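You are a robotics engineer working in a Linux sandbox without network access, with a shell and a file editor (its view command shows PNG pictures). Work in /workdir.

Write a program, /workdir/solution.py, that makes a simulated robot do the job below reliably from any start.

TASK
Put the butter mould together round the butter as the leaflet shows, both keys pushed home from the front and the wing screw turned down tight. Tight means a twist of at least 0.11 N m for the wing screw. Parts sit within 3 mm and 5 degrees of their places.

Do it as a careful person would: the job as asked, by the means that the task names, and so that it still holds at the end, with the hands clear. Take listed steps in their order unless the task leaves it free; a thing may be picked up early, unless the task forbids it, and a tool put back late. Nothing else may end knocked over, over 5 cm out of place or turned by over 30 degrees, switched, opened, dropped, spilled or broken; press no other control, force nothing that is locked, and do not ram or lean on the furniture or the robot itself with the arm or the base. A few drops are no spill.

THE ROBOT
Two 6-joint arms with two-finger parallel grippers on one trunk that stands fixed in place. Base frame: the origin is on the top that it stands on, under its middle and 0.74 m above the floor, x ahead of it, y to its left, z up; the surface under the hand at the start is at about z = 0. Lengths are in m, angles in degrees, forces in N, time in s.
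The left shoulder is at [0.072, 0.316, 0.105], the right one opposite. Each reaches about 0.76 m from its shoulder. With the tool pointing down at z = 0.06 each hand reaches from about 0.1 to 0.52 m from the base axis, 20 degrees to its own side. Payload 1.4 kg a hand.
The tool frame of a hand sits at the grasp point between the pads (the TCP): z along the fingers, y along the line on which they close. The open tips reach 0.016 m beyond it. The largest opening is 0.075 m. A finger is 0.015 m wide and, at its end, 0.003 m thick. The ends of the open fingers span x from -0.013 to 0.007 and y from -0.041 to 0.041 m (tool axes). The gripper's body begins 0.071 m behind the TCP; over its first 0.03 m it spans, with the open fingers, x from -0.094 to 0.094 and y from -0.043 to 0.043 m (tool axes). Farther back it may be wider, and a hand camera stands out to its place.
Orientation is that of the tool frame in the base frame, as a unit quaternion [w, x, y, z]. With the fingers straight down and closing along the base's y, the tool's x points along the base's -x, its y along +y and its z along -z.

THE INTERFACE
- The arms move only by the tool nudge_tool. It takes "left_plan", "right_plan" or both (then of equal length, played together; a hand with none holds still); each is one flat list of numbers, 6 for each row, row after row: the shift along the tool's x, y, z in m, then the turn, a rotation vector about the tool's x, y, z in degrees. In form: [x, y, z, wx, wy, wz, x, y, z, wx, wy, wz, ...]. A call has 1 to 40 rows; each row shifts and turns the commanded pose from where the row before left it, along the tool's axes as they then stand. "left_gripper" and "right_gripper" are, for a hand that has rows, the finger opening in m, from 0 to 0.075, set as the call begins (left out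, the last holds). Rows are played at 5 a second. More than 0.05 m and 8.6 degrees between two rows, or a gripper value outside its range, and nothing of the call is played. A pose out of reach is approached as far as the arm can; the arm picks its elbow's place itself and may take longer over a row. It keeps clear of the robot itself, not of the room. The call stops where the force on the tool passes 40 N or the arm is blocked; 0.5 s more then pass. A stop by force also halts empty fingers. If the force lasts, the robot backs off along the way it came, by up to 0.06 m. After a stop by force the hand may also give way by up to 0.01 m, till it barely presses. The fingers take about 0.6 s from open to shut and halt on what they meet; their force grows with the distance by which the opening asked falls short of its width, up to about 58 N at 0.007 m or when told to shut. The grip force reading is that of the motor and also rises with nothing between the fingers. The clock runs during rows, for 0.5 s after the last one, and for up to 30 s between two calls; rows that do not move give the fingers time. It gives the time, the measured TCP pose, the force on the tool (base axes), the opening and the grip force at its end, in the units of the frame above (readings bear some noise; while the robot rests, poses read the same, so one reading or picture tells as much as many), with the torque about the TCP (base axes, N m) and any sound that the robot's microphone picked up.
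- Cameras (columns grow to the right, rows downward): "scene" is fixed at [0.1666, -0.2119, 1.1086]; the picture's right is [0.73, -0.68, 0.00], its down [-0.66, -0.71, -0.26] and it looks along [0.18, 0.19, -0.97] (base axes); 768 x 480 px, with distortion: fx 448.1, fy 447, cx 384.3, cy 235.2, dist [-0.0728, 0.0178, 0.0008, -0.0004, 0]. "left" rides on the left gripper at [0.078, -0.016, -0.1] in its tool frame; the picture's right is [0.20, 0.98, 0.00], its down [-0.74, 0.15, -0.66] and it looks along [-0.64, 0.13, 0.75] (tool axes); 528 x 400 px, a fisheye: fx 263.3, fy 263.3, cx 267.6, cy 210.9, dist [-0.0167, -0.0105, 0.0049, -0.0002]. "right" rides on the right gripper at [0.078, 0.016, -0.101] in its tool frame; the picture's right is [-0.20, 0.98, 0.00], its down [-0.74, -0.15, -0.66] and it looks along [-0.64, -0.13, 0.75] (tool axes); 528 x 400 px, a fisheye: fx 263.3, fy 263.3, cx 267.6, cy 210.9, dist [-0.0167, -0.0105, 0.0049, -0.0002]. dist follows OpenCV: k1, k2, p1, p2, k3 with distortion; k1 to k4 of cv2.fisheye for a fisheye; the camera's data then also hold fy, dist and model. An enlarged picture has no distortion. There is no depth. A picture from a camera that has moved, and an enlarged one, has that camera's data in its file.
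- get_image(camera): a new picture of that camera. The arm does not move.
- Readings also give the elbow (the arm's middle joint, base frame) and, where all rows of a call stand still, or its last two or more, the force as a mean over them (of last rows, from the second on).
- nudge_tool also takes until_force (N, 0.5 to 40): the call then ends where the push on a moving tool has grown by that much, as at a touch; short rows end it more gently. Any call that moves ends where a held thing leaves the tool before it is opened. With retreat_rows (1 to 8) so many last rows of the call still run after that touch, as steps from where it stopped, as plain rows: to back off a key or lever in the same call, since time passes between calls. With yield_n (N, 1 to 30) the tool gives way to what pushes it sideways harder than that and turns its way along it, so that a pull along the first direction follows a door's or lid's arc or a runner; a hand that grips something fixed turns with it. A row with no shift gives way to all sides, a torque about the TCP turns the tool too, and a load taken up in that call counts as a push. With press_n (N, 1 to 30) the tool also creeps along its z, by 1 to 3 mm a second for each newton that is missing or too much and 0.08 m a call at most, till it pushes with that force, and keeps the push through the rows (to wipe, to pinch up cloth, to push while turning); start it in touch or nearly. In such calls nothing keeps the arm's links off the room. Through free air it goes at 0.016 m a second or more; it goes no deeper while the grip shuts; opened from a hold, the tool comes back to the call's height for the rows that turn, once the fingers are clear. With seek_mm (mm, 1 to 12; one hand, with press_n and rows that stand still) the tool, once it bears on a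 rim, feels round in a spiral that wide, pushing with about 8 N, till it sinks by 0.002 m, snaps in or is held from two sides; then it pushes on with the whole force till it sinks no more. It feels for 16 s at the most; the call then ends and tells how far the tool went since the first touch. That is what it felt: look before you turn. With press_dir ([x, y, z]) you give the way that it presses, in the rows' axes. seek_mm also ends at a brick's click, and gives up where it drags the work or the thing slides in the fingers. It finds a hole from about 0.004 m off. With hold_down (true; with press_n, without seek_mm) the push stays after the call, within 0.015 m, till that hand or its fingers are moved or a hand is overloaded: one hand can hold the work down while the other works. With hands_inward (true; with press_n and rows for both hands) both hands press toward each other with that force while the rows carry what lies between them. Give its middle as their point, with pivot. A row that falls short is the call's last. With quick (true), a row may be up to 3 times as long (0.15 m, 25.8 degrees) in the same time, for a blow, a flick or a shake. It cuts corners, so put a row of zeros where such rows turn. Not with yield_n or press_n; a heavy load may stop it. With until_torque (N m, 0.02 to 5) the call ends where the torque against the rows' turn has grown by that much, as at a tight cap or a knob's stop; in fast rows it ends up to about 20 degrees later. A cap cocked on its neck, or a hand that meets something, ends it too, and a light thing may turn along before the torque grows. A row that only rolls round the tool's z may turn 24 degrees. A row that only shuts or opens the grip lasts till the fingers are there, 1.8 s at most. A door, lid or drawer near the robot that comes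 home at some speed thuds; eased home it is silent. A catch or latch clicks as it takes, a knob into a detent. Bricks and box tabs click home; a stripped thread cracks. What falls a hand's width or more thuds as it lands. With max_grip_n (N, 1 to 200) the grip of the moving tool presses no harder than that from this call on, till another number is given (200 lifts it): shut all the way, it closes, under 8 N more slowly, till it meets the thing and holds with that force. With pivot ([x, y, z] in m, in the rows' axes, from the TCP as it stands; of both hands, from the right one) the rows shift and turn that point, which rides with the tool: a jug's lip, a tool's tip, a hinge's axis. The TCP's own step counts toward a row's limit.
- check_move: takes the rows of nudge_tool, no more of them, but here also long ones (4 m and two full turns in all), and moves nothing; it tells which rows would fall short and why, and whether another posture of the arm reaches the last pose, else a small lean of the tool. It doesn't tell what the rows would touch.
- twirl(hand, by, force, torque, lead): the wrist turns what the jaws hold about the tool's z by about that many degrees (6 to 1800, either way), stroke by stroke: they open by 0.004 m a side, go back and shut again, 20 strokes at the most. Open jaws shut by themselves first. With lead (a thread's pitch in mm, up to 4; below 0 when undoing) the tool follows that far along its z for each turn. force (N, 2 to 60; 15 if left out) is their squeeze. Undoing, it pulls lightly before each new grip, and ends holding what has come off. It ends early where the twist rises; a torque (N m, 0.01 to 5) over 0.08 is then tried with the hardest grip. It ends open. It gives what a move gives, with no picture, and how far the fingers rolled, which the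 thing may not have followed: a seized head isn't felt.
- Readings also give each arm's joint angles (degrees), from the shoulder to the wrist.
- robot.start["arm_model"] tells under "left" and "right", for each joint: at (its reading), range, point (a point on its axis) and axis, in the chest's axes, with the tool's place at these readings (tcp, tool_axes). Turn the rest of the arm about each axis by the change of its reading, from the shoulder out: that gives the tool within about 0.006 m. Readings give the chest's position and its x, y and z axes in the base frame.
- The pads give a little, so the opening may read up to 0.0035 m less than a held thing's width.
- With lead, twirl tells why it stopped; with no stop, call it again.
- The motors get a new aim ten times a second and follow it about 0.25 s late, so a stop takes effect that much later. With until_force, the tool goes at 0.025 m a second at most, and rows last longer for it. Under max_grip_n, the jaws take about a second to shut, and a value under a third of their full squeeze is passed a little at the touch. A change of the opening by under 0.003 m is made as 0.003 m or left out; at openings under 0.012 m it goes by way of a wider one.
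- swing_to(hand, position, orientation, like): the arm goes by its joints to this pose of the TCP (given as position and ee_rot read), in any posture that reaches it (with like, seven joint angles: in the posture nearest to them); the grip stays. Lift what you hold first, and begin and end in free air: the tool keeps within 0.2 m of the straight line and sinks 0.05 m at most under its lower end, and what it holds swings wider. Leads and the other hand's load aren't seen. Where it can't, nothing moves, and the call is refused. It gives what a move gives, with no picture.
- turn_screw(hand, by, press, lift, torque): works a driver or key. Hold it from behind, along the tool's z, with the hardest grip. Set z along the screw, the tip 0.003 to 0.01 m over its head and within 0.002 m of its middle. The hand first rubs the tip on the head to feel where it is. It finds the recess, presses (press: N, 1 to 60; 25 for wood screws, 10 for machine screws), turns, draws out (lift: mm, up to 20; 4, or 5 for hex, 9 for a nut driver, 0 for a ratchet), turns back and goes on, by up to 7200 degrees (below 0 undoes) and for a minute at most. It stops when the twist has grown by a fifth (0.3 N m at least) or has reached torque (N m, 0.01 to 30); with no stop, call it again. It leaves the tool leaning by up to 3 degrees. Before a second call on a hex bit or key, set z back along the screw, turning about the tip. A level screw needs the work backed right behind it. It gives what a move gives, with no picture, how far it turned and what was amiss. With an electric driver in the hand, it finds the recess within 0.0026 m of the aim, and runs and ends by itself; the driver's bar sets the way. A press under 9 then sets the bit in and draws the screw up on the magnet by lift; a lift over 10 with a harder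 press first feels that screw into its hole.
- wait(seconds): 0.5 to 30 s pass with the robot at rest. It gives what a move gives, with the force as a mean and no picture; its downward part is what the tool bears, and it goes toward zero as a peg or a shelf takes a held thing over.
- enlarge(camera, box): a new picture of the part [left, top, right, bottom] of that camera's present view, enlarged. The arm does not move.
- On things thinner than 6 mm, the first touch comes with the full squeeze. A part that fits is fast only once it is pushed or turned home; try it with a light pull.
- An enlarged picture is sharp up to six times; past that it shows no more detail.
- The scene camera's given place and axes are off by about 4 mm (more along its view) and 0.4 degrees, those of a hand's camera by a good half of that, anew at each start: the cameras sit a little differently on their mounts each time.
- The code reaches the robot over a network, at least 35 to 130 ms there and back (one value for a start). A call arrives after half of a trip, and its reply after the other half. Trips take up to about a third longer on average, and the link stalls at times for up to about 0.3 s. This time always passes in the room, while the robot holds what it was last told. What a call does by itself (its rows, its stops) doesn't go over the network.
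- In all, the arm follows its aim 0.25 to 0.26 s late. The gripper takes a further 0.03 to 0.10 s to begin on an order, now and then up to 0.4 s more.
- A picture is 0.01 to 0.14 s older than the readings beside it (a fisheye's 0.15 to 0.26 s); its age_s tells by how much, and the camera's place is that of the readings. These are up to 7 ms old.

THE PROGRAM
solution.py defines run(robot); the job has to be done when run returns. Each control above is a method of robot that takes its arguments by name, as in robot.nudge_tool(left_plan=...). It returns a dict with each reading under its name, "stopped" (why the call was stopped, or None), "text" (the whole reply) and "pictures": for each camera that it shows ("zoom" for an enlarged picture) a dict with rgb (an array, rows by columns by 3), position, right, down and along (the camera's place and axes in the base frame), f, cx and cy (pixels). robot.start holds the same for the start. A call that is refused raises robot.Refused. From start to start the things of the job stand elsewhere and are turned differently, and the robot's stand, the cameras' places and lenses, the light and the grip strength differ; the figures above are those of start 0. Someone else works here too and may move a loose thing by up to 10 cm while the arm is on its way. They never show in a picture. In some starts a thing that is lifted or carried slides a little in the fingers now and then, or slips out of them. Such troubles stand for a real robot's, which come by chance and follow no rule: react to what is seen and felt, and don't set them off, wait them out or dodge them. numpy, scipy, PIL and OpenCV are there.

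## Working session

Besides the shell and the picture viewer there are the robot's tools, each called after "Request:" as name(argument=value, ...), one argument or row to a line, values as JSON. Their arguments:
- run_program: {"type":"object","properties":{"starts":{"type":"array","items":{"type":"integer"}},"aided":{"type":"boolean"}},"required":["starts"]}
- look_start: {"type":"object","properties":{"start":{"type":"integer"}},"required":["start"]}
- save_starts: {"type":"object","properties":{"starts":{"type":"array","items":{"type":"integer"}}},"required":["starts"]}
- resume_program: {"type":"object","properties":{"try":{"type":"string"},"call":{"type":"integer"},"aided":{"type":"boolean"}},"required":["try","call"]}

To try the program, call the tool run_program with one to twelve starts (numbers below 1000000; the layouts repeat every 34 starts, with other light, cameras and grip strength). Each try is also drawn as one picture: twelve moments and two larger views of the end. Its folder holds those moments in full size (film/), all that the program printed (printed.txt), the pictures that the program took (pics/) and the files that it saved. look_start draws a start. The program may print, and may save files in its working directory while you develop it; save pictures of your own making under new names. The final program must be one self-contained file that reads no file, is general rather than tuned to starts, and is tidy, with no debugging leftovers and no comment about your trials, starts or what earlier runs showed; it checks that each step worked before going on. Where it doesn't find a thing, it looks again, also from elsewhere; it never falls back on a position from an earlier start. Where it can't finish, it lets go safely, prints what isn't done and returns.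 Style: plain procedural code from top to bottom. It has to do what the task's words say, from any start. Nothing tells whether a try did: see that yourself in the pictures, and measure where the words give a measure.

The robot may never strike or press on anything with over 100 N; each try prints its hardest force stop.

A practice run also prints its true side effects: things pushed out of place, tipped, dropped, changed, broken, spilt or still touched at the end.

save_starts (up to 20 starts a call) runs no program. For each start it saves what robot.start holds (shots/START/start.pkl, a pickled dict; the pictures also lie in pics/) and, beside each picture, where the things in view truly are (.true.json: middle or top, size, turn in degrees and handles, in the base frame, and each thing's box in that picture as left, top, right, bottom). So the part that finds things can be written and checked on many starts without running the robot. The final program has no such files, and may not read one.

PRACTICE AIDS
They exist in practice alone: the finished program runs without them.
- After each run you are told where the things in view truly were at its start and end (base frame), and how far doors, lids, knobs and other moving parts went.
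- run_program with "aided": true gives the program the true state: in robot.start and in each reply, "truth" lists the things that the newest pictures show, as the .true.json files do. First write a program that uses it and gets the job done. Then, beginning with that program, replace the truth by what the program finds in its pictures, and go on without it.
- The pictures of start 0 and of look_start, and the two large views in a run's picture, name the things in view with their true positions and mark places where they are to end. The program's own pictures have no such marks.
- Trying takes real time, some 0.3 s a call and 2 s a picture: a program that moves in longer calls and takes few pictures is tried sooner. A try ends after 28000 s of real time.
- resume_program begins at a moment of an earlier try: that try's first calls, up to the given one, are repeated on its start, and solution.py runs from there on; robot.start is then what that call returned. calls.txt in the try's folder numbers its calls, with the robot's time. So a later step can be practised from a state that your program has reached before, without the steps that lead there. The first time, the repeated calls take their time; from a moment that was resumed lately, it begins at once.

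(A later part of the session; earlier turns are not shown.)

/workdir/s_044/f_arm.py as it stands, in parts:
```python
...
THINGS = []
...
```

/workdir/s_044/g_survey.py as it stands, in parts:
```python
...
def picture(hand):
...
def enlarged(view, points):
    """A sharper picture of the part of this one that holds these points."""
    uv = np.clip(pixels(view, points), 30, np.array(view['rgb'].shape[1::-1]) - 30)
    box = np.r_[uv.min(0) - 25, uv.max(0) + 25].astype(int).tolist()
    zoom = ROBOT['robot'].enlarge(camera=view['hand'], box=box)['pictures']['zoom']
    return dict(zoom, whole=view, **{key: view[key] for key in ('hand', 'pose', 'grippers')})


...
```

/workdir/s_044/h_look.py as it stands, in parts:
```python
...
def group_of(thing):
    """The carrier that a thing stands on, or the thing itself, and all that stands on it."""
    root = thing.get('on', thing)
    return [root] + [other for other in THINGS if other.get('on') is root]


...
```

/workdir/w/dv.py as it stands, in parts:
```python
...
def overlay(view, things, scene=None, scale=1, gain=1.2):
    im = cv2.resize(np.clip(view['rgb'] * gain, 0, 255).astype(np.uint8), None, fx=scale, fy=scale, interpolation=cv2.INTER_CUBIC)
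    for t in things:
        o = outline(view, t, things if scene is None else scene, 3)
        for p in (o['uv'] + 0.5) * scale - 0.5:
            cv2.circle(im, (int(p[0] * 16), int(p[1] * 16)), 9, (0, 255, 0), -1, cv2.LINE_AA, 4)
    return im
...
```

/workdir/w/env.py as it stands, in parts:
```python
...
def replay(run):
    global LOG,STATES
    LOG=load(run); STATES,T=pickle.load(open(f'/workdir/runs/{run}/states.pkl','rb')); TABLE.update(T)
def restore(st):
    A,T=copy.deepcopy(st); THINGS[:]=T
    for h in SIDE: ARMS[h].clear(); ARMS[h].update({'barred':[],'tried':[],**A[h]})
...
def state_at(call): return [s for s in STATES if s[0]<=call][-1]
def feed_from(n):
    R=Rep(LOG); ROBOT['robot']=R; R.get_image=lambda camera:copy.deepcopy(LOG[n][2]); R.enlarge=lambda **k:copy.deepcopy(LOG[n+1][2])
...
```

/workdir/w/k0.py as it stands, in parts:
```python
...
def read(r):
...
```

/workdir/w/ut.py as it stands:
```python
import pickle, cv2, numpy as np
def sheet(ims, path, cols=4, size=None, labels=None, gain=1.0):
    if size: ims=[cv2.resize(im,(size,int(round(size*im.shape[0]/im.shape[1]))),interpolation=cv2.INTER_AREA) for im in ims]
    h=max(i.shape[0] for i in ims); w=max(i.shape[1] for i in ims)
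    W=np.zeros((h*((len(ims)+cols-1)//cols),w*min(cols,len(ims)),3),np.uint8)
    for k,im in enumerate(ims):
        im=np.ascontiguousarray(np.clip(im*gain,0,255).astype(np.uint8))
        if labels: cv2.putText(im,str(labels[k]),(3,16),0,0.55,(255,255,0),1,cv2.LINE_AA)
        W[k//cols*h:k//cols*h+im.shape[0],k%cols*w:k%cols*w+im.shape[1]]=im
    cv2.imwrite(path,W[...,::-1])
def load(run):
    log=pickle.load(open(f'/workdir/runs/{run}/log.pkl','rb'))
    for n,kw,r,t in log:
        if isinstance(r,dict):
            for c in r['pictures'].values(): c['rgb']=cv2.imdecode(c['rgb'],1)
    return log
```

```bash
cd /workdir; cat s/d_find.py; cat w/ed.py; cat mk mkr; cat w/x_one.py
```

```text
# ---------------------------------------------------------------- finding things on the table

CELL = 0.005
CELLS = np.stack(np.meshgrid(np.arange(-0.1, 0.85, CELL), np.arange(-0.85, 0.9, CELL), [0.0]), -1)[:, :, 0]
TABLE = {'inland': np.where(CELLS[..., 0] > 0, 1.0, 0.0)}
UPRIGHT = np.eye(4)


def on_map(chart, points):
    return lookup(chart, (points[..., :2] - CELLS[0, 0, :2]) / CELL)


def resting(kind, attitude):
    """The pose of a thing that lies on the table in this attitude, with its middle over the origin."""
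    corners = apply(attitude, SHAPES[kind]['corners'])
    low, high = corners.min(0), corners.max(0)
    return shift(-(low[0] + high[0]) / 2, -(low[1] + high[1]) / 2, SHAPES['slab']['high'][2] * (kind == 'butter') - low[2]) @ attitude


def middle_of(thing):
    body = SHAPES[thing['kind']]
    return apply(thing['pose'], (body['low'] + body['high']) / 2)


def unexplained(view, scene):
    """How much each pixel may show something new: not the robot, and none of the known things."""
    mask = np.ones(view['rgb'].shape[:2], np.float32)
    for thing in scene:
        for pr in SHAPES[thing['kind']]['prisms']:
            cv2.fillConvexPoly(mask, cv2.convexHull(np.int32(np.clip(pixels(view, apply(thing['pose'], pr['corners'])), -5000, 5000) + 0.5)), 0)
    return mask * (1 - colours(view)['robot'])


def likeness(view, own):
    """How much each pixel looks like this material, in light or shade."""
    c = colours(view)
    return c[own] + {'wood': 0.6 * c['walnut'], 'walnut': 0.4 * c['wood'], 'butter': 0.2 * c['wood'], 'white': 0.3 * c['wood']}[own]


def colour_evidence(kind, views, scene):
    """For each picture three maps: usable pixels, those of the thing's colour, and those of the ground round it."""
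    own, maps = SHAPES[kind]['colour'], []
    for view in views:
        c, usable = colours(view), unexplained(view, [thing for thing in scene if thing['kind'] != 'slab'])
        maps.append((usable, usable * likeness(view, own), usable * (c['table'] + c['white'] * (own != 'white'))))
    return maps


def colour_score(views, maps, poses, body, ring):
    """How well the colours speak for a thing at each of these poses; a picture that shows otherwise counts against it."""
    score = np.zeros(len(poses))
    for view, (usable, own, ground) in zip(views, maps):
        near = np.flatnonzero(in_picture(view, pixels(view, poses[:, :3, 3]), -20))
        uv = lens(view, np.float32(apply(inv(view['pose']) @ poses[near], np.vstack([body, ring]))))
        on, round_it = uv[:, :len(body)], uv[:, len(body):]
        a, b = lookup(usable, on).mean(1), lookup(usable, round_it).mean(1)
        score[near] += np.minimum(a, b) * (2 * lookup(own, on).mean(1) * lookup(ground, round_it).mean(1) / (a * b + 0.01) - 0.5)
    return score


def candidates(kind, views, scene, attitude, near, count):
    """The places and turns at which the colours speak most for the thing."""
    rest, maps = resting(kind, attitude), colour_evidence(kind, views, scene)
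    corners, body = apply(rest, SHAPES[kind]['corners']), apply(rest, SHAPES[kind]['body'][:30])
    half = corners.max(0)[:2]
    pitch = np.clip(half.min() / 3.5, 4 * MM, 20 * MM)
    ring = np.c_[np.vstack([rect(*(2 * half + 2.5 * pitch)) * (u, v) for u, v in ((1, 1), (1, 0.35), (0.65, 1), (0.2, 1))]), np.zeros(16)]
    x, y = grid(np.arange(0.03, 0.8, pitch), np.arange(-0.8, 0.8, pitch))
    places = np.c_[x, y, np.full(len(x), body[:, 2].mean())]
    free = distance(obstacles([thing for thing in scene if {thing['kind'], kind} != {'butter', 'slab'}]), places) > 0.012
    places = places[free & (on_map(TABLE['inland'], places) > 0.01) & (True if near is None else norm(places[:, :2] - near[:2]) < near[2])]
    seen = [[lookup(m, pixels(view, places)) for m in three[:2]] for view, three in zip(views, maps)]
    usable, own = np.sum(seen, 0)
    places = places[np.argsort(0.5 * usable - own)[:min(400, np.sum(own > 0.25 * usable + 0.1))]]
    yaws = np.linspace(-np.pi, np.pi, int(np.clip(5 * half.max() / pitch, 20, 48)), endpoint=False)
    i, yaw = grid(np.arange(len(places)), yaws)
    poses = flat(places[i, 0], places[i, 1], yaw)
    score, found = colour_score(views, maps, poses, body, ring), []
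    while len(found) < count and len(score) and score.max() > 0:
        k = score.argmax()
        found.append(dict(kind=kind, pose=poses[k] @ rest, colour=score[k], pitch=pitch, turn=yaws[1] - yaws[0]))
        score[(norm(poses[:, :2, 3] - poses[k, :2, 3]) < 1.5 * half.min() + pitch) & (np.abs(wrap(yaw - yaw[k])) < 0.6)] = 0
    return found


def clearest(views, thing, scene, count):
    """The pictures that show most of the thing."""
    sizes = np.array([len(outline(view, thing, scene + [thing], 9)['uv']) for view in views])
    return [views[k] for k in np.argsort(-sizes)[:count] if sizes[k] > 5]


def find(kind, views, scene, attitudes=(UPRIGHT,), near=None, count=4, lean=0.0):
    """The thing of this kind that fits the pictures best, beside those of the scene; None if there is none."""
    found = [thing for attitude in attitudes for thing in candidates(kind, views, scene, attitude, near, count)]
    best, top = None, max([thing['colour'] for thing in found], default=0)
    for thing in found:
        chosen = clearest(views, thing, scene, 3) if thing['colour'] > 0.55 * top else []
        if chosen:
            step = thing['pitch'] / MM
            doubt = freedom(shift(*thing['pose'][:3, 3]), (step, step, 4 * lean), (lean, lean, 0.7 * thing['turn'] / DEG))
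            fit(chosen, [thing], scene + [thing], [[(thing, doubt)]], (9, 5, 3), (2, 1.2))
            thing['score'] = thing['match'] + 0.25 * thing['colour'] / top
            if thing['match'] > 0.3 and (best is None or thing['score'] > best['score']):
                best = thing
    return best


def spot(kind, views, scene, attitudes=(UPRIGHT,), near=None):
    """Searches all the pictures together and, if that leaves a doubt, each by itself; None where nothing fits well."""
    thing = find(kind, views, scene, attitudes, near)
    if thing and thing['match'] > 0.75:
        return thing
    found = [thing] + [find(kind, [view], scene, attitudes, near) for view in views]
    return max((thing for thing in found if thing and thing['match'] > 0.6 and thing['colour'] > 0.4), key=lambda thing: thing['match'], default=None)


def chart_table(views):
    """Charts how far each spot lies inside the table's edge, and returns the leaflet, whose foot covers a strip of it."""
    seen = [pixels(view, CELLS) for view in views]
    blue = np.max([lookup(colours(view)['table'], uv) * in_picture(view, uv) for view, uv in zip(views, seen)], 0) > 0.7
    count, labels, stats, _ = cv2.connectedComponentsWithStats(cv2.morphologyEx(np.uint8(blue), cv2.MORPH_OPEN, np.ones((3, 3))))
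    top = np.zeros(blue.shape, np.uint8)
    cv2.fillConvexPoly(top, cv2.convexHull(cv2.findNonZero(np.uint8(labels == 1 + stats[1:, cv2.CC_STAT_AREA].argmax()))), 1)
    TABLE['inland'] = cv2.distanceTransform(top, cv2.DIST_L2, 3) * CELL
    along, deep = grid(np.linspace(-200, 200, 17), (-88, -70))
    strips = [np.c_[along, deep], np.c_[along, -193 - deep]] + [np.c_[np.full(3, end), (-88, -75, -62)] for end in (-222, 222)]
    x, y, yaw = grid(np.arange(0.45, 0.85, 0.008), np.arange(-0.6, 0.6, 0.015), np.arange(-115, -64, 4) * DEG)
    poses = flat(x, y, yaw)
    foot, front, left, right = (on_map(blue, apply(poses, np.c_[strip, 0 * strip[:, 0]] * MM)).mean(1) for strip in strips)
    score = front - foot + 0.25 * (left + right)
    return dict(kind='leaflet', pose=poses[score.argmax()])
import sys
def ed(f, *pairs):
    p='/workdir/s/'+f+'.py'; s=open(p).read()
    for a,b in zip(pairs[::2],pairs[1::2]):
        assert s.count(a)==1,(f,s.count(a),a[:70]); s=s.replace(a,b)
    open(p,'w').write(s)
#!/bin/sh
cd /workdir; cat s/[a-y]_*.py > solution.py; [ "$1" = final ] || cat s/z_log.py >> solution.py
if [ "$1" = resume ]; then echo "_RESUME = ('/workdir/runs/$2/marks.pkl', '$3')" >> solution.py; [ -n "$4" ] && cat $4 >> solution.py; python3 -c "import pickle; print('call', pickle.load(open('runs/$2/marks.pkl','rb'))[0]['$3'][0])"; fi
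python3 -m pyflakes solution.py 2>/dev/null; python3 -m py_compile solution.py
#!/usr/bin/env python3
# usage: ./mkr extra.py|- 'RUN:mark' ...
import sys,os,pickle
os.system('./mk'); R={}
for a in sys.argv[2:]:
    run,mark=a.split(':'); n=pickle.load(open(f'runs/{run}/marks.pkl','rb'))[0][mark][0]; L=pickle.load(open(f'runs/{run}/log.pkl','rb'))
    first=pickle.load(open(f'runs/{run}/marks.pkl','rb'))[0]['end'][0]-(len(L)-1)
    t=[r[2]['t'] for r in L[:n-first+1] if isinstance(r[2],dict) and 't' in r[2]][-1]; R[t]=(f'/workdir/runs/{run}/marks.pkl',mark); print(run,mark,'call',n,'t',t)
open('solution.py','a').write(f'_RESUME = {R!r}\n'+(open(sys.argv[1]).read() if sys.argv[1]!='-' else ''))
def extra():
    base = of_kind('base')[0]
    if _RESUME[1].startswith('recover'): persist(recover)
    kind = next(t for t in STEPS if not done(t))['kind']
    for task in [t for t in STEPS if not done(t) and t['kind'] == kind]:
        persist(do_step, base, task)
        print('done', task['name'])
```

```bash
cd /workdir; cat s/i_plan.py
```

```text
# ---------------------------------------------------------------- choosing hands, grips and spots on the table

def joint_room(hand, stations):
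    """The least room that the joints have at the stations (first axis) of each way of the tool."""
    return room(hand, joints_for(hand, np.array(stations))).min(0)


def merits(hand, stations, balls, walls, least=2.5 * DEG):
    """How good each way of the tool is at its stations; below zero where it cannot be used."""
    spare = joint_room(hand, stations)
    merit, usable = np.full(spare.shape, -1.0), spare > least
    if usable.any():
        q = joints_for(hand, np.array(stations)[:, usable])
        clear = clearance(hand, q, balls, np.concatenate([walls, PARKED_WALLS[OTHER[hand]]])).min(0)
        merit[usable] = np.where(clear > 2.5 * MM, 1 + np.minimum(clear / (8 * MM), 1) + np.minimum(spare[usable] / (8 * DEG), 1), -1)
        for tried in ARMS[hand]['tried']:
            merit[usable] *= np.where(np.abs(q[0] - tried).max(-1) < 12 * DEG, 0.6, 1)
    return merit


def way_out(T):
    """The way in which open fingers leave what they are round: straight up, or back along themselves if they close aslant."""
    return np.where(np.abs(T[..., 2:3, 1]) < 0.22, UP, -T[..., :3, 2])


def taking_stations(T):
    away = way_out(T)
    return [T, shift(*np.moveaxis(away * np.where(away[..., 2:] == 1, 0.02, 0.05), -1, 0)) @ T]


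def placing_stations(mould, task, grips):
    return [mould @ (shift(*way) @ task['places'][:, None] @ grips) for way in (max(task['let_go'][1], 0) * UP, task['near'])]


def releasing_balls(hand, kind):
    return np.vstack([gripper_balls(hand, PARTS[kind]['width'] + extra) for extra in (0, 0.007)])


def taking_merits(hand, part, pose, scene=None, spare=None):
    kind, walls = spare or PARTS[part['kind']], obstacles((scene or standing(part)) + [dict(kind=part['kind'], pose=pose)])
    return merits(hand, taking_stations(pose @ kind['grips']), gripper_balls(hand, kind['opening']), walls)


def spare_grips(part):
    return SPARE_GRIPS[part['kind']] if 'on' in part or part['pose'][2, 2] < 0.99 else ()


def takeable(part, pose, scene=None, spares=()):
    """The merit of the best grip on the part at this pose; below zero where no hand can take it."""
    return max(taking_merits(hand, part, pose, scene, spare).max() for hand in SIDE for spare in (None, *spares))


def placing_merits(hand, part, base, task, grips):
    """For each way round that the part may lie in its place, and each grip, how well the hand can put it there."""
    return merits(hand, placing_stations(base['pose'], task, grips), releasing_balls(hand, part['kind']), obstacles(standing(part)), 1.5 * DEG)


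def onward_merits(part, base, task):
    """For each hand and grip, how well it can put the part in its place."""
    kind = PARTS[part['kind']]
    return np.where(kind['final'], [placing_merits(hand, part, base, task, kind['grips']).max(0) for hand in SIDE], -1)


def chart_of(things):
    return distance(obstacles(things)[len(FIXTURES):], CELLS + 3 * MM * UP)


def free_chart(things):
    """How far each spot of the table is from these things, the robot and the table's edge."""
    return np.minimum(distance(obstacles(things), CELLS + 3 * MM * UP), TABLE['inland'] - 0.02)


def free_spots(part, keep_out, attitude=None):
    """Poses where the part can be set down for a while, and how welcome each is; butter stays on its slab or the pattern block if it can."""
    x, y, yaw = grid(np.arange(0.16, 0.55, 0.025), np.arange(-0.45, 0.5, 0.025), np.arange(0, 360, 30) * DEG)
    rest = resting(part['kind'], attitude if attitude is not None else LYING_SCREW if part['kind'] == 'screw' else UPRIGHT)
    half = apply(rest, SHAPES[part['kind']]['corners']).max(0)[:2]
    points = apply(flat(x, y, yaw), np.c_[np.transpose(grid(np.linspace(-1, 1, 7), (-1, 0, 1))) * half, np.zeros(21)])
    free = on_map(free_chart(standing(part) + keep_out), points).min(1)
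    poses, welcome = (flat(x, y, yaw) @ rest)[free > 0.03], 6 * free[free > 0.03]
    if part['kind'] == 'butter':
        along, yaw = grid((-0.03, 0, 0.03), np.arange(0, 180, 15) * DEG)
        clean = [slab['pose'] @ flat(along, 0, yaw) @ shift(z=0.005) for slab in of_kind('slab')]
        clean += [block['pose'] @ flat(0, 0, yaw[:12]) @ shift(z=0.012) for block in of_kind('pattern') if 'on' in block]
        poses = np.concatenate([shift(z=-0.005) @ poses] + clean)
        welcome = np.r_[welcome - 5, np.zeros(len(poses) - len(welcome))]
    return poses, welcome


def choose_grip(part, onward):
    """The hand and the grip with which the part can go straight to its place, or None."""
    kind = PARTS[part['kind']]
    take = np.array([taking_merits(hand, part, part['pose']) for hand in SIDE])
    worth = np.where(np.minimum(take, onward) > 0, take / 2 + onward - kind['awkward'], -9)
    hand, grip = np.unravel_index(worth.argmax(), worth.shape)
    return (list(SIDE)[hand], kind['grips'][grip]) if worth.max() > -9 else None


def spot_for_load(hand):
    """A free spot where the hand can set its load down with the grip it has, and how far above it the fingers have to stay."""
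    part = ARMS[hand]['load']
    for rise in (0, 0.006, 0.012, 0.024):
        for attitude in (None, *FALLEN[part['kind']]):
            poses, welcome = free_spots(part, [], attitude)
            stations = taking_stations(shift(z=rise) @ poses @ inv(ARMS[hand]['held']))
            merit = merits(hand, stations, gripper_balls(hand, ARMS[hand]['gap'] + 0.007), obstacles(standing()))
            if merit.max(initial=-1) > 0:
                return poses[np.where(merit > 0, merit + welcome - norm(poses[:, :2, 3] - tool(hand)[:2, 3]), -99).argmax()], rise
    raise Trouble(f"there is no free spot for the {part['kind']}")


def choose_relay(part, onward, keep_out=()):
    """A hand, a grip and a free spot from which the part gets to its place in one more move, else in two."""
    kind = PARTS[part['kind']]
    poses, welcome = free_spots(part, list(keep_out))
    take = np.array([taking_merits(hand, part, part['pose']) for hand in SIDE])
    spare = np.minimum(np.stack([joint_room(hand, taking_stations(poses[:, None] @ kind['grips'])) for hand in SIDE], 1) / (8 * DEG), 1.3)
    first, last = np.where(take > 0, spare, -1).max((1, 2)), np.where(onward > 0, spare, -1).max((1, 2))
    between = np.minimum(spare, np.minimum(spare, (last + np.minimum(welcome, 0))[:, None, None]).max(0, initial=-1)).max((1, 2))
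    worth = np.minimum(first, np.maximum(last, 0.2 * between)) + welcome - 0.5 * norm(poses[:, :2, 3] - part['pose'][:2, 3])
    moved = np.abs(poses - part['pose']).max((1, 2)) > 0.02
    options, direct = [], 0
    for k in [k for k in np.argsort(-worth) if first[k] > 0.4 and moved[k] and max(last[k], between[k]) > 0.4][:600]:
        there = np.array([taking_merits(hand, part, poses[k]) for hand in SIDE])
        both = np.where(np.minimum(take, there) > 0, np.minimum(take, there) - kind['awkward'], -9)
        hand, grip = np.unravel_index(both.argmax(), both.shape)
        if both.max() > -9:
            options.append((worth[k] + both.max() + 2 * np.where(onward > 0, there, 0).max(), list(SIDE)[hand], kind['grips'][grip], poses[k]))
            direct += np.minimum(onward, there).max() > 0
        if direct > 20:
            break
    if not options:
        raise Trouble(f"no hand can take the {part['kind']} to a free spot")
    return max(options, key=lambda option: option[0])[1:]


def push_spots(part, points, way):
    """Where fingertips can begin to move a part this way, each with its cost: behind its foot, else on its flat top or behind its upper corners."""
    own, middle, top = WALLS[part['kind']] @ inv(part['pose']), middle_of(part), points[:, 2].max()
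    foot, crest = points[points[:, 2] < points[:, 2].min() + 0.013], points[points[:, 2] > top - 0.008]
    aims = [(0, np.r_[foot[:, :2].mean(0), foot[:, 2].min() + 0.005])]
    if 'on' in part:
        aims += [(2, crest.mean(0) + share * (crest[norm(crest - crest.mean(0)).argmax()] - crest.mean(0)) - 0.004 * UP) for share in (-0.85, 0, 0.85)]
    lines = [(cost, aim - np.arange(0, 0.2, 0.002)[:, None] * way) for cost, aim in aims]
    spots = [(cost, line[np.argmax(distance(own, line) > 0.017)]) for cost, line in lines]
    return spots + [(3, np.r_[middle[:2], top + 0.006])] * int(top - points[:, 2].min() < 0.017 and part['kind'] != 'key')


def choose_push(part):
    """For a part that no hand can take: a hand, the pose of its shut fingers at the part, how far they bear down, and the shift that frees it; or None."""
    others, points, options = obstacles(standing(part)), apply(part['pose'], SHAPES[part['kind']]['points'][::7]), []
    least = np.clip(distance(others, points) - 0.003, -1, np.clip(distance(others, points).min() - 0.0015, -0.002, 0.01))
    for heading in np.arange(0, 360, 15) * DEG:
        way = turn('z', yaw_of(part['pose']) + heading)[:3, 0]
        for length in (0.03, 0.06, 0.1, 0.15):
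            swept = points + np.linspace(0.02, length, 6)[:, None, None] * way
            if np.any(distance(others, swept) < least) or on_map(TABLE['inland'], swept).min() < 0.03:
                break
            after = min(takeable(part, shift(*share * length * way) @ part['pose'], None, spare_grips(part)) for share in (0.7, 1))
            falls_free = 'on' in part and distance(others, (middle_of(part) + length * way) * (1, 1, 0)) > 0.02
            for hand, (cost, spot) in product(SIDE, push_spots(part, points, way) if after > 0 or falls_free else ()):
                tips = shift(*spot) @ turn('z', yaw_of(part['pose']) + heading + np.arange(4) * np.pi / 2) @ turn('x', np.pi)
                T, balls = (leaning(hand, tips, np.arange(-40, 45, 8) * DEG) @ shift(z=-0.016)).reshape(-1, 4, 4), gripper_balls(hand, 0)
                merit = np.minimum(merits(hand, taking_stations(T), balls, obstacles(standing())),
                                   merits(hand, [shift(*share * (length + 0.012) * way) @ T for share in (0.5, 1)], balls, others))
                worth = merit + after - cost + T[:, 2, 2] * -3 + np.cos(4 * heading) - 8 * length
                options += [(worth[k], hand, T[k], 0.013 * (cost == 3), (length + 0.012) * way) for k in np.flatnonzero(merit > 0)]
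    return max(options, key=lambda option: option[0])[1:] if options else None


def choose_meeting(giver, kind, grip, width, onward):
    """Where in the air the other hand can take over a part that is held with this grip: worth, the part's pose and that hand's grip."""
    taker, rng, grips = OTHER[giver], np.random.default_rng(0), PARTS[kind]['grips']
    giving, taking = gripper_balls(giver, width + 0.012), gripper_balls(taker, PARTS[kind]['opening'])
    apart = np.min([gap_between(apply(grips @ shift(z=-a), taking[:, :3]), taking[:, 3], apply(grip @ shift(z=-b), giving[:, :3]), giving[:, 3])
                    for a, b in ((0, 0), (0.025, 0), (0, 0.025))], 0)
    poses = shift(*rng.uniform((0.25, -0.12, 0.17), (0.42, 0.12, 0.3), (12000, 3)).T)
    poses[:, :3, :3] = Rotation.from_quat(rng.normal(size=(len(poses), 4))).as_matrix()
    poses = poses[joint_room(giver, [poses @ grip @ shift(z=-back) for back in (0, 0.07)]) > 8 * DEG]
    spare = joint_room(taker, [poses[:, None] @ grips @ shift(z=-back) for back in (0, 0.1)])
    worth = np.minimum(spare / (15 * DEG), 1) + np.minimum(apart / 0.02, 1.5) + 2 * (onward[list(SIDE).index(taker)] > 0) - PARTS[kind]['awkward']
    worth[(spare < 6 * DEG) | (apart < 0.012) | ~PARTS[kind]['final']] = -9
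    walls = obstacles(standing())
    for i, k in zip(*np.unravel_index(np.argsort(-worth, None)[:min(200, np.sum(worth > -9))], worth.shape)):
        q, theirs = joints_for(giver, poses[i] @ grip), joints_for(taker, poses[i] @ grips[k] @ shift(z=np.array((0, -0.1))))
        clear = min(clearance(giver, q, giving, walls, 0.05), clearance(taker, theirs, taking, walls, 0.05).min())
        if clear > 0.03 and gap_between(*arm_balls(links(taker, theirs), taking), *arm_balls(links(giver, q), giving)).min() > 0.012:
            return worth[i, k], poses[i], grips[k]
    return -9, None, None


def choose_spare(part, onward):
    """For a fallen part: a hand, a grip and its kind with which it can be taken and passed to the other hand; or None."""
    options = []
    for hand in SIDE:
        for spare in spare_grips(part):
            merit = taking_merits(hand, part, part['pose'], None, spare)
            worth = merit - spare['awkward'] - 2 * (part['pose'] @ spare['grips'])[:, 2, 2]
            for k in [k for k in np.argsort(-worth) if merit[k] > 0][:10]:
                meeting = choose_meeting(hand, part['kind'], spare['grips'][k], spare['width'], onward)[0]
                options += [(worth[k] + meeting, hand, spare['grips'][k], spare)] * int(meeting > -9)
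    return max(options, key=lambda option: option[0])[1:] if options else None


# ---------------------------------------------------------------- choosing where the base stands, and its way there

POST_GRIPS = np.array([flat(x, 0, quarter * np.pi / 2) @ shift(z=0.098) @ turn('x', np.pi) for x in (-0.1, 0.1) for quarter in range(4)])
FOOTPRINT = np.transpose(grid(np.linspace(-0.123, 0.123, 11), np.linspace(-0.069, 0.069, 7), [0.0]))


def done(task):
    return any(thing.get('task') == task['name'] for thing in THINGS)


def unplaced(kind):
    return [part for part in of_kind(kind) if 'task' not in part]


def mould_at(pose, task):
    """The mould as it stands when this step begins."""
    earlier = STEPS[:[other is task for other in STEPS].index(True)]
    return [dict(kind='base', pose=pose)] + [dict(kind=other['kind'], pose=pose @ other['places'][0]) for other in earlier]


def fitting_grips(hand, task):
    """Which grips keep the gripper clear of the mould at this step."""
    walls = obstacles(mould_at(UPRIGHT, task))[len(FIXTURES):]
    balls, T = releasing_balls(hand, task['kind']), np.array(placing_stations(UPRIGHT, task, PARTS[task['kind']]['grips']))[:, 0]
    return PARTS[task['kind']]['final'] & ((distance(walls, apply(T, balls[:, :3])) - balls[:, 3]).min((0, 2)) > 3 * MM)


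def turning_poses(hand, mould, angles):
    """Poses of the upright tool over the screw, turned by these angles from the middle of the wrist's range."""
    x, y = mould[..., 0, 3], mould[..., 1, 3]
    return flat(x, y, np.arctan2(ROOT[hand][1] - y, ROOT[hand][0] - x) + angles) @ shift(z=0.154) @ turn('x', np.pi)


def turning_room(hand, mould):
    return joint_room(hand, [turning_poses(hand, mould, angle * DEG) for angle in range(-90, 91, 45)])


def tightness(spare):
    return np.where(spare > 2.8 * DEG, (np.maximum(8 - spare / DEG, 0) / 4)**2, np.inf)


def site_costs(poses):
    """How awkward the work would be with the base at each of these poses; infinite where a step could not be done."""
    cost = tightness(np.maximum(*(turning_room(hand, poses) for hand in SIDE)))
    for task in [task for task in STEPS[-2::-1] + STEPS[-1:] if not done(task)]:
        kind, alive = task['kind'], np.flatnonzero(cost < 30)
        best = np.full(len(poses), np.inf)
        for hand in SIDE:
            fitting = fitting_grips(hand, task)
            direct = np.mean([taking_merits(hand, part, part['pose'])[fitting] > 0 for part in unplaced(kind)] or [fitting[fitting]], 0)
            for chunk in np.array_split(alive, len(alive) // 300 + 1):
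                q = joints_for(hand, np.array(placing_stations(poses[chunk, None, None], task, PARTS[kind]['grips'][fitting])))
                spare = room(hand, q).min(0)
                if kind in ('pattern', 'butter'):
                    wrist = apply(inv(poses[chunk, None, None]) @ links(hand, np.nan_to_num(q[0]))[3], ARM_BALLS[3][:, :3])
                    spare[(distance(WALLS['base'], wrist) - ARM_BALLS[3][:, 3]).min(-1) < 5 * MM] = -1
                each = tightness(spare).min(1) + PARTS[kind]['awkward'][fitting] + 0.6 * (1 - direct)
                best[chunk] = np.minimum(best[chunk], each.min(1, initial=np.inf))
        cost += best
    return cost


def workable(pose, task):
    """Whether a whole arm keeps clear at this step, with the base at this pose."""
    stations = placing_stations(pose, task, PARTS[task['kind']]['grips'][PARTS[task['kind']]['final']])
    return any(merits(hand, stations, releasing_balls(hand, task['kind']), obstacles(mould_at(pose, task)), 2.8 * DEG).max() > 0 for hand in SIDE)


def loose_parts():
    return [thing for thing in standing() if thing['kind'] in PARTS and thing['kind'] != 'butter' and 'on' not in thing]


def plan_base(base):
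    """The way of the base to a good site, as a list of (pose, number of the hand and grip that moves it there)."""
    at = base['pose'][:2, 3]
    steps = [np.arange(np.ceil((low - v) / 0.02), (high - v) / 0.02) for v, low, high in zip(at, (0.17, -0.36), (0.58, 0.44))] + [np.arange(36)]
    i, j, k = grid(*steps)
    poses = flat(at[0] + 0.02 * i, at[1] + 0.02 * j, yaw_of(base['pose']) + 10 * DEG * k)
    start, loose = np.argmin(np.abs(i) + np.abs(j) + k), loose_parts()
    covered = apply(poses, FOOTPRINT)
    fixed = on_map(free_chart(standing(*group_of(base), *loose)), covered).min(1)
    free = np.array([on_map(chart_of([part]), covered).min(1) for part in loose]).reshape(-1, len(poses))
    open_poses = np.flatnonzero(fixed >= min(0.012, fixed[start]))
    usable = np.zeros((16, len(poses)), bool)
    usable[:, open_poses] = np.concatenate([joint_room(hand, [poses[open_poses] @ POST_GRIPS[:, None]]) > 5 * DEG for hand in SIDE])
    toll = 0.05 + 0.4 * np.clip(1 - fixed / 0.03, 0, 1) + 0.4 * np.clip(1 - free / 0.025, 0, 1).sum(0)
    number = np.arange(len(poses)).reshape([len(axis) for axis in steps])
    edges = []
    for move in np.transpose(grid(*[(-1, 0, 1)] * 3)):
        to = np.roll(number, -move, (0, 1, 2)).ravel()
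        grip, pose = np.nonzero(usable & usable[:, to] & (np.abs(i[to] - i) + np.abs(j[to] - j) < 3))
        edges.append((grip * len(poses) + pose, grip * len(poses) + to[pose], toll[to[pose]] * norm(move)))
    grip, pose = np.nonzero(usable)
    for ends in ((grip * len(poses) + pose, 16 * len(poses) + pose), (16 * len(poses) + pose, grip * len(poses) + pose)):
        edges.append(ends + (np.full(len(pose), 0.5),))
    a, b, weight = np.concatenate(edges, 1)
    graph = coo_matrix((weight, (a.astype(int), b.astype(int))), (17 * len(poses),) * 2).tocsr()
    far, before = dijkstra(graph, indices=16 * len(poses) + start, return_predecessors=True)
    total = far[-len(poses):] + 3 * np.clip(1 - fixed / 0.05, 0, 1) + np.array([part.get('berth', 2) for part in loose]) @ np.clip(1 - free / 0.06, 0, 1)
    total[np.isfinite(total)] += site_costs(poses[np.isfinite(total)])
    sites = (k for k in np.argsort(total)[:200] if np.isfinite(total[k]) and all(done(task) or workable(poses[k], task) for task in STEPS))
    site = next(sites, None)
    if site is None:
        raise Trouble('there is no site where the base can be worked on')
    node, way = 16 * len(poses) + site, []
    while before[node] >= 0:
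        if node < 16 * len(poses):
            way.insert(0, (poses[node % len(poses)], node // len(poses)))
        node = before[node]
    return way


def in_the_way(base, way):
    """A loose part that the base would touch on this way, or put out of the hands' reach."""
    poses = np.array([pose for pose, _ in way])
    for part in loose_parts():
        task = next(task for task in STEPS[::-1] if task['kind'] == part['kind'])
        moulds = [thing for x, y in disc(0.012, corners=4) for thing in mould_at(shift(x, y) @ poses[-1], task)]
        shut_in = takeable(part, part['pose'], standing(part, *group_of(base)) + moulds) < 0
        touched = on_map(chart_of([part]), apply(poses, FOOTPRINT)).min() < 0.012
        if (shut_in or touched) and (takeable(part, part['pose']) > 0 or choose_push(part)):
            return part
```

```bash
cd /workdir; cat w/env.py w/show2.py w/raw.py; grep -n "" runs/044_start50/trace.txt | sed -n '1,400p' | awk 'length<170' | grep -n -E "STEP|TROUBLE|at \(" | cut -c1-170 | head -60
```

```text
import time,sys,glob
for f in sorted(glob.glob('/workdir/s/[a-x]_*.py'))+['/workdir/w/ut.py','/workdir/w/dv.py']: exec(compile(open(f).read(),f,'exec'))
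np.set_printoptions(precision=2, suppress=True, linewidth=200)
def err(t,tr):
    k={'full rack':'rack'}.get(t['kind'],t['kind'])
    c=[u for u in tr if u['kind']==k]
    if not c: return '?'
    at=middle_of(t) if k!='leaflet' else t['pose'][:3,3]
    u=min(c,key=lambda u:norm(at[:2]-u['centre'][:2])); d=norm(at[:2]-u['centre'][:2])*1e3
    a=wrap(yaw_of(t['pose'])-yaw_of(u['pose']))/DEG
    if k not in('key','rack','leaflet','base'): a=(a+90)%180-90
    return ('!!' if d>25 or abs(a)>10 else '')+f"{d:.0f}/{a:.0f}/{t.get('match',0):.2f}/{t.get('colour',0):.1f}"
class Rep:
    Refused=KeyError
    def __init__(s,log): s.log=log; s.start=log[0][2]
def survey_views(run):
    log=load(run); R=Rep(log); THINGS.clear()
    for a in ARMS.values(): a['offset']=np.zeros(6)
    begin(R); V=[]
    for n,kw,r,t in log[1:]:
        if n=='nudge_tool' and isinstance(r,dict): take_readings(r)
        elif n=='get_image' and kw['camera']!='scene': R.get_image=lambda camera:r; V.append(picture(kw['camera']))
        if len(V)==8: break
    return V
def replay(run):
    global LOG,STATES
    LOG=load(run); STATES,T=pickle.load(open(f'/workdir/runs/{run}/states.pkl','rb')); TABLE.update(T)
def restore(st):
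    A,T=copy.deepcopy(st); THINGS[:]=T
    for h in SIDE: ARMS[h].clear(); ARMS[h].update({'barred':[],'tried':[],**A[h]})
import copy
def state_at(call): return [s for s in STATES if s[0]<=call][-1]
def feed_from(n):
    R=Rep(LOG); ROBOT['robot']=R; R.get_image=lambda camera:copy.deepcopy(LOG[n][2]); R.enlarge=lambda **k:copy.deepcopy(LOG[n+1][2])
def relook(call):
    n,before,k,hand,a,kw,after=state_at(call); restore(before); feed_from(n); subject=THINGS[k] if k is not None else None
    return look(hand,subject,*a,**kw),subject,hand
def shown(call,both=True):
    n,before,k,hand,a,kw,after=state_at(call); restore(after); feed_from(n); v=picture(hand); z=enlarged(v,np.zeros((1,3)))
    things=([THINGS[k]]+([THINGS[k]['on']] if 'on' in THINGS[k] else []) if k is not None else [])+([ARMS[hand]['load']] if ARMS[hand]['load'] else [])
    return [overlay(w,things,THINGS) for w in ([v,z] if both else [z])]
exec(open('/workdir/w/env.py').read())
ims=[]; lab=[]; last=None
for a in sys.argv[1:]:
    run,c=a.split(':'); both=c.endswith('b'); c=c.rstrip('b')
    if run!=last: replay(run); last=run
    x=shown(int(c),both); ims+=x; lab+=[a]*len(x)
sheet(ims,'/workdir/w/a.png',min(len(ims),3 if len(ims) in(3,5,6,9) else 2 if len(ims)<5 else 4),None if len(ims)<5 else 396,lab)
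exec(open('/workdir/w/env.py').read())
ims=[];lab=[];last=None
for a in sys.argv[1:]:
    run,c=a.split(':')
    if run!=last: L=load(run); last=run
    n=int(c)
    while not (isinstance(L[n][2],dict) and L[n][2]['pictures']): n+=1
    ims.append(list(L[n][2]['pictures'].values())[0]['rgb']); lab.append(f'{run[4:]}:{n}')
sheet(ims,'/workdir/w/a.png',min(len(ims),3),None,lab)
4:5:  38 STEP pattern block
11:12:  60   base at (356.5,253.1,0.0,-110.6)
29:30: 112   look l pattern m0.92/1700 w0.85 shift [ 1.  -0.8  0.4] at (0.7,-0.1,31.5,0.1)
30:31: 112 STEP butter
47:48: 161   look l butter m0.77/263 w0.77 shift [-0.   0.9  0.1] at (0.6,-0.5,43.9,-180.0)
48:49: 161 STEP back side
64:65: 207   look l side m0.82/236 w0.76 shift [-0.9  0.9  0.2] at (0.3,31.4,23.2,-0.2)
65:66: 207 STEP front side
84:85: 262   look l side m0.82/235 w0.66 shift [-0.7 -0.3  0. ] at (-0.0,-31.3,23.6,179.8)
85:86: 262 STEP first end board
100:101: 308   look l end m0.88/253 w0.74 shift [1.3 0.5 0.6] at (54.6,0.2,31.9,-90.2)
101:102: 308 STEP second end board
118:119: 361   look l end m0.76/266 w0.75 shift [-1.3 -0.  -0. ] at (-55.8,1.1,32.2,-90.0)
119:120: 361 STEP pressing block
126:127: 376 TROUBLE play the left arm stopped: stopped in row 3 (left hand): the held thing left the tool; the commanded pose is now the measured one
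127:128: 376 STEP recover
132:133: 405 STEP pressing block+
164:165: 487   look l press m0.57/342 w0.56 shift [-0.9  1.3  0.6] at (0.0,1.0,75.6,0.4)
165:166: 487 STEP bridge bar
184:185: 547   look l bar m0.85/409 w0.69 shift [ 0.7 -0.4  0.3] at (0.4,0.2,115.9,0.3)
185:186: 547 STEP first key
202:203: 599   look l key m0.62/214 w0.66 shift [ 0.4 -0.5 -0.3] at (100.3,-0.5,131.9,-0.3)
203:204: 599 STEP second key
228:229: 680   look l key m0.66/214 w0.68 shift [ 1.1  0.7 -1.1] at (-99.8,-0.3,131.9,0.2)
229:230: 680 STEP wing screw
243:244: 720   look l screw m0.77/387 w0.70 shift [-0.9 -0.3 -0.6] at (0.2,-0.1,122.5,-64.6)
244:245: 720 STEP tighten
245:246: 724   look l screw m0.81/329 w0.74 shift [ 3.8  3.7 -0.7] at (0.2,0.0,122.3,-64.8)
246:247: 727   look l screw m0.79/369 w0.74 shift [-0.7  0.8 -0.6] at (0.1,0.2,122.3,-64.9)
247:248: 730   look l screw m0.79/366 w0.70 shift [-0.7 -0.3  0.3] at (0.2,0.4,122.2,-65.0)
250:251: 756   look l screw m0.80/409 w0.76 shift [-2.6 -0.3  0.6] at (-0.0,0.4,120.7,102.2)
253:254: 781   look l screw m0.79/407 w0.73 shift [-1.6 -0.4  0. ] at (-0.4,0.0,119.6,-79.8)
256:257: 805   look l screw m0.80/402 w0.70 shift [-1.1  0.1  0.7] at (-0.7,-0.7,118.5,101.4)
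259:260: 829   look l screw m0.80/415 w0.72 shift [-1.5  1.1  0.3] at (-0.4,-0.9,117.7,-78.5)
262:263: 854   look l screw m0.73/410 w0.65 shift [-1.5  0.  -0.2] at (-0.7,-0.3,116.7,100.0)
265:266: 878   look l screw m0.80/402 w0.71 shift [-1.  -0.3  1.8] at (-0.5,-0.5,116.0,-78.9)
268:269: 902   look l screw m0.81/404 w0.74 shift [-1.5  0.8  0.9] at (-0.6,-1.1,115.0,100.7)
271:272: 926   look l screw m0.79/407 w0.74 shift [-1.3  1.1  0.6] at (-0.4,-1.0,114.0,-78.8)
274:275: 950   look l screw m0.80/397 w0.75 shift [-1.3  0.4  0.6] at (-0.5,-0.8,113.0,101.1)
277:278: 974   look l screw m0.77/407 w0.72 shift [-1.4  0.5  0.4] at (-0.4,-0.8,112.0,-79.6)
280:281: 998   look l screw m0.79/404 w0.76 shift [-1.5  0.7  0.4] at (-0.7,-0.8,111.0,100.8)
284:285:1027   look r screw m0.79/280 w0.85 shift [11.8 -5.3 -6.9] at (-1.2,0.2,110.3,-11.0)
285:286:1027 STEP recover+
```

```bash
cd /workdir; cat w/t65.py; sed -n '84,165p' runs/044_start50/trace.txt | cut -c1-150; python3 w/show2.py 044_start50:308b 044_start50:361b 044_start50:487b
```

```text
exec(open('/workdir/w/env.py').read())
import glob,os,re,collections
for d in sorted(glob.glob('runs/044_start*')):
    run=os.path.basename(d); S,_=pickle.load(open(d+'/states.pkl','rb')); low=collections.defaultdict(list); n=0
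    for call,before,k,hand,a,kw,after in S:
        if k is None: continue
        T=after[1]; root=T[k].get('on',T[k])
        if root['kind']!='base': continue
        for t in T:
            if t.get('on') is root and 'task' in t and t is not T[k] and t.get('edges',0)>100:
                n+=1
                if t['match']<0.5: low[t['task']].append(f"{call}:{t['match']:.2f}/{t['edges']}")
    print(run,n,*[f"\n    {k} {len(v)}: "+' '.join(v[:7]) for k,v in low.items()])
 257   look l base m0.74/687 w0.70 shift [ 0.  -0.8  0.6] | load m0.77/55 off [-0.4  0.1  3.9] [-0.1  0.1 -0. ]
 262   look l side m0.82/235 w0.66 shift [-0.7 -0.3  0. ] at (-0.0,-31.3,23.6,179.8)
 262 STEP first end board
 262 pick left end (353.6,573.5,5.0,-121.4) grip [ 0.  0. 51.] tilt 0 lean 0  up [0. 0. 1.]
 266   look l end m0.81/337 w0.83 shift [-3.1  0.4 -5.1]
 269   look l end m0.77/372 w0.82 shift [-0.1  1.1  1.1]
 272   look l end m0.78/376 w0.83 shift [-0.9  0.4  0.1]
 274   gap 9.0
 278   look l | load m0.76/241 slip [-0.4 -0.3  2.2] [-0.3  0.  -0.1]
 278 insert first end board
 282   look l base m0.73/1357 w0.67 shift [ 1.6 -2.5 -1.8] | load m0.78/243 off [-10.7  -0.3 135.7] [-0.4  9.9  0.2]
 286   look l base m0.76/1579 w0.71 shift [ 4.2 -4.3 -0.8] | load m0.69/244 off [-3.6 -3.2 68.4] [-1.  -0.5  0.1]
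 289   look l base m0.75/1526 w0.71 shift [-0.3 -0.1  0.4] | load m0.72/246 off [-0.4 -0.1 72.5] [ 0.2  0.5 -0.1]
 293   look l base m0.75/1553 w0.73 shift [ 0.5 -0.1  0.1] | load m0.75/241 off [-0.6 -0.4 58.5] [-0.2  0.4 -0.2]
 296   look l base m0.73/1543 w0.72 shift [0.1 0.2 0.1] | load m0.77/241 off [ 0.4  0.  58.8] [ 0.2  0.1 -0. ]
 301   feed [0.5 0.8 0.7]
 303   look l base m0.71/1514 w0.72 shift [-0.1 -0.2  0.2] | load m0.76/203 off [ 0.2  0.6 14.5] [-0.1 -0.2  0.2]
 308   look l end m0.88/253 w0.74 shift [1.3 0.5 0.6] at (54.6,0.2,31.9,-90.2)
 308 STEP second end board
 308 pick left end (389.9,554.2,5.0,-120.8) grip [10.  0. 51.] tilt 0 lean 0  up [0. 0. 1.]
 312   look l end m0.76/342 w0.86 shift [-2.6  1.9 -4.1]
 315   look l end m0.73/378 w0.84 shift [-0.4  0.8  0.5]
 318   look l end m0.75/377 w0.85 shift [-0.7 -0.   0.3]
 320   gap 9.0
 324   look l | load m0.71/222 slip [ 0.1 -0.1  2.2] [-0.1 -0.3 -0. ]
 324 insert second end board
 328   look l base m0.75/1069 w0.74 shift [ 3.4 -5.1 -2.8] | load m0.76/239 off [ -6.2  -6.6 135.8] [-4.3  5.7  0.4]
 332   look l base m0.74/1481 w0.74 shift [ 3.  -3.8 -1.8] | load m0.74/240 off [-3.  -2.9 67.9] [-0.8 -0.1  0. ]
 335   look l base m0.74/1463 w0.73 shift [ 0.4 -0.1  0.5] | load m0.73/241 off [ 0.4 -0.6 71.7] [-0.1 -0.5  0.1]
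 339   look l base m0.68/1484 w0.67 shift [0.7 0.2 1.4] | load m0.77/239 off [-0.6  1.  58.6] [ 0.3  0.4 -0. ]
 342   look l base m0.74/1486 w0.72 shift [-0.3  0.4 -0.4] | load m0.77/243 off [-0.2 -0.5 59. ] [-0.1 -0.2 -0.1]
 345   look l base m0.75/1463 w0.73 shift [0.1 0.4 0.4] | load m0.77/240 off [ 0.6 -0.5 60. ] [-0.1  0.2  0.1]
 348   look l base m0.74/1493 w0.73 shift [0.2 0.1 0.1] | load m0.77/244 off [-0.2 -0.2 58.4] [-0.  -0.2 -0.1]
 354   feed [ 0.6  0.3 -1.3]
 356   look l base m0.70/1344 w0.70 shift [ 0.7  0.7 -0.1] | load m0.79/195 off [-0.6  1.4 14.5] [ 0.3  0.4 -0.1]
 361   look l end m0.76/266 w0.75 shift [-1.3 -0.  -0. ] at (-55.8,1.1,32.2,-90.0)
 361 STEP pressing block
 361 pick left press (422.1,-140.4,0.0,130.7) grip [ 0.  0. 33.] tilt -35 lean 0  up [0. 0. 1.]
 365   look l press m0.71/464 w0.69 shift [-7.4  2.6 -7.3]
 368   look l press m0.78/426 w0.77 shift [ 2.8 -0.3  1.3]
 371   look l press m0.78/422 w0.77 shift [-0.6 -0.4 -0.9]
 373   gap 24.5
 375 STOPPED stopped in row 3 (left hand): the held thing left the tool; the commanded pose is now the measured one
 376 TROUBLE play the left arm stopped: stopped in row 3 (left hand): the held thing left the tool; the commanded pose is now the measured one
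 376 STEP recover
 379 found_at_home False
 393   fallen_near press [ 422. -136.   25.] 0.13 (416.3,-144.1,4.1,-60.0) [0.02 0.02 1.  ] m0.90/453 gain 0.50
 405   fallen_near press [ 416. -144.   21.] 0.07 (416.9,-144.8,2.9,-60.0) [0.01 0.01 1.  ] m0.90/799 gain 0.51
 405   settled (416.6,-144.8,0.0,-60.0) [0. 0. 1.] False
 405 STEP pressing block+
 405 pick left press (416.6,-144.8,0.0,-60.0) grip [ 0.  0. 29.] tilt -35 lean 0  up [0. 0. 1.]
 411   look l press m0.83/493 w0.80 shift [-7.7  4.5 -7. ]
 414   look l press m0.83/478 w0.82 shift [ 0.7  0.1 -0.2]
 417   look l press m0.83/483 w0.82 shift [ 0.3  0.5 -0.1]
 419   gap 24.8
 423   look l | load m0.78/452 slip [-0.2 -0.1  0.8] [-0.1  0.2  0.1]
 423 insert pressing block
 427   look l base m0.73/1395 w0.64 shift [-3.9 -2.1  0.4] | load m0.74/459 off [-3.2 -0.9 91.5] [-0.6  0.5 -0.2]
 431   again l 0.55 w0.54
 433   again l 0.55 w0.54
 435   look l base m0.55/1645 w0.54 shift [-3.  -1.  -0.6] | load m0.76/456 off [-1.4 -1.4 26.3] [-0.7  0.2  0.5]
 438   again l 0.57 w0.54
 440   again l 0.58 w0.54
 442   look l base m0.53/1541 w0.50 shift [ 0.1  0.1 -0.4] | load m0.73/453 off [ 0.3 -0.5 30.9] [-0.4 -0.3 -0. ]
 446   again l 0.55 w0.52
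 448   again l 0.55 w0.54
 450   look l base m0.56/1563 w0.52 shift [ 1.  -0.5  0.5] | load m0.76/463 off [-0.9 -0.5 16.7] [ 0.1  0.3 -0.3]
 453   again l 0.52 w0.52
 455   again l 0.55 w0.52
 457   look l base m0.56/1545 w0.52 shift [ 0.6 -0.  -0.4] | load m0.75/460 off [ 0.2  0.6 14.5] [-0.3  0.1  0.6]
 460   again l 0.55 w0.52
 462   again l 0.55 w0.52
 464   look l base m0.55/1549 w0.52 shift [-0.3  0.4 -0.5] | load m0.77/458 off [ 0.7 -0.4 16.1] [ 0.2 -0.1 -0. ]
 467   again l 0.55 w0.53
 469   again l 0.55 w0.52
 471   look l base m0.55/1573 w0.52 shift [-0.  -0.2 -0.3] | load m0.76/462 off [ 0.2 -0.8 15.9] [-0.  -0.2 -0.3]
 474   again l 0.54 w0.54
 476   again l 0.54 w0.51
 478   look l base m0.55/1570 w0.52 shift [ 0.8 -0.3 -0.2] | load m0.75/454 off [-0.   0.3 14.8] [-0.   0.3 -0.1]
 480   feed [ 0.4 -0.8 -1.3]
 482   look l base m0.60/1752 w0.57 shift [ 1.1  0.1 -0.7] | load m0.53/302 off [1.8 2.1 0.6] [-0.5  0.6  1.3]
 487   look l press m0.57/342 w0.56 shift [-0.9  1.3  0.6] at (0.0,1.0,75.6,0.4)
```

View /workdir/w/a.png

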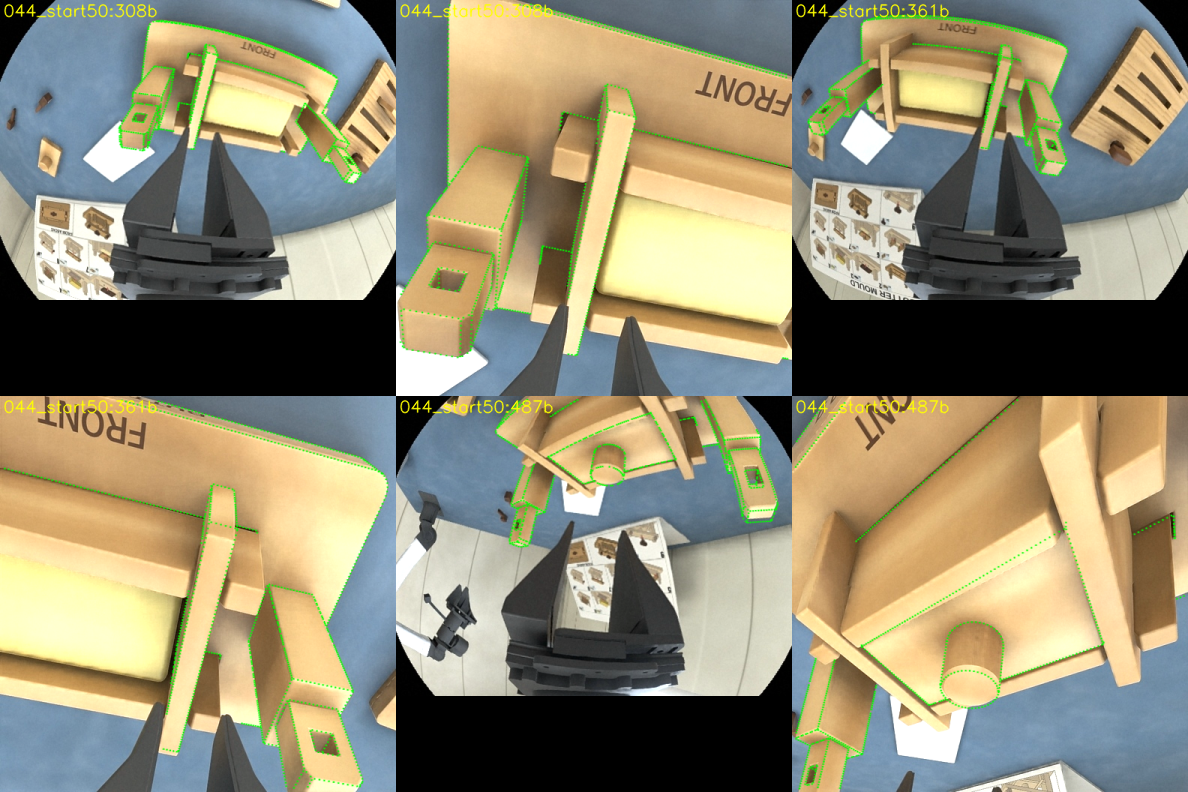

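```bash
cd /workdir; cat > w/show3.py <<'E'
exec(open('/workdir/w/env.py').read())
ims=[]; lab=[]; last=None
for a in sys.argv[1:]:
    run,c=a.split(':')
    if run!=last: replay(run); last=run
    n,before,k,hand,aa,kw,after=state_at(int(c)); restore(after); feed_from(n); v=picture(hand); z=enlarged(v,np.zeros((1,3)))
    things=group_of(THINGS[k])
    print(a,[(t.get('task',t['kind']),round(t.get('match',0),2),t.get('edges')) for t in things])
    ims+=[cv2.resize(overlay(v,things,THINGS),None,fx=1.5,fy=1.5),overlay(z,things,THINGS)]; lab+=[a]*2
sheet(ims,'/workdir/w/a.png',2,None,lab)
E
python3 w/show3.py 044_start50:427 044_start50:446; ls runs/044_start50; cat runs/044_start50/printed.txt
```

```text
044_start50:427 [('base', np.float64(0.73), 1395), ('butter', np.float64(0.67), 95), ('pattern block', np.float64(0.0), 0), ('first end board', np.float64(0.81), 222), ('second end board', np.float64(0.68), 145), ('back side', np.float64(0.85), 299), ('front side', np.float64(0.38), 179)]
044_start50:446 [('base', np.float64(0.56), 1563), ('butter', np.float64(0.11), 5), ('pattern block', np.float64(0.0), 0), ('first end board', np.float64(0.71), 187), ('second end board', np.float64(0.3), 245), ('back side', np.float64(0.75), 95), ('front side', np.float64(0.28), 373)]
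calls.txt
falls.pkl
film
film.png
log.pkl
marks.pkl
pics
printed.txt
solution.py
states.pkl
trace.txt
calls 1030 real s 2067 cpu 135
```

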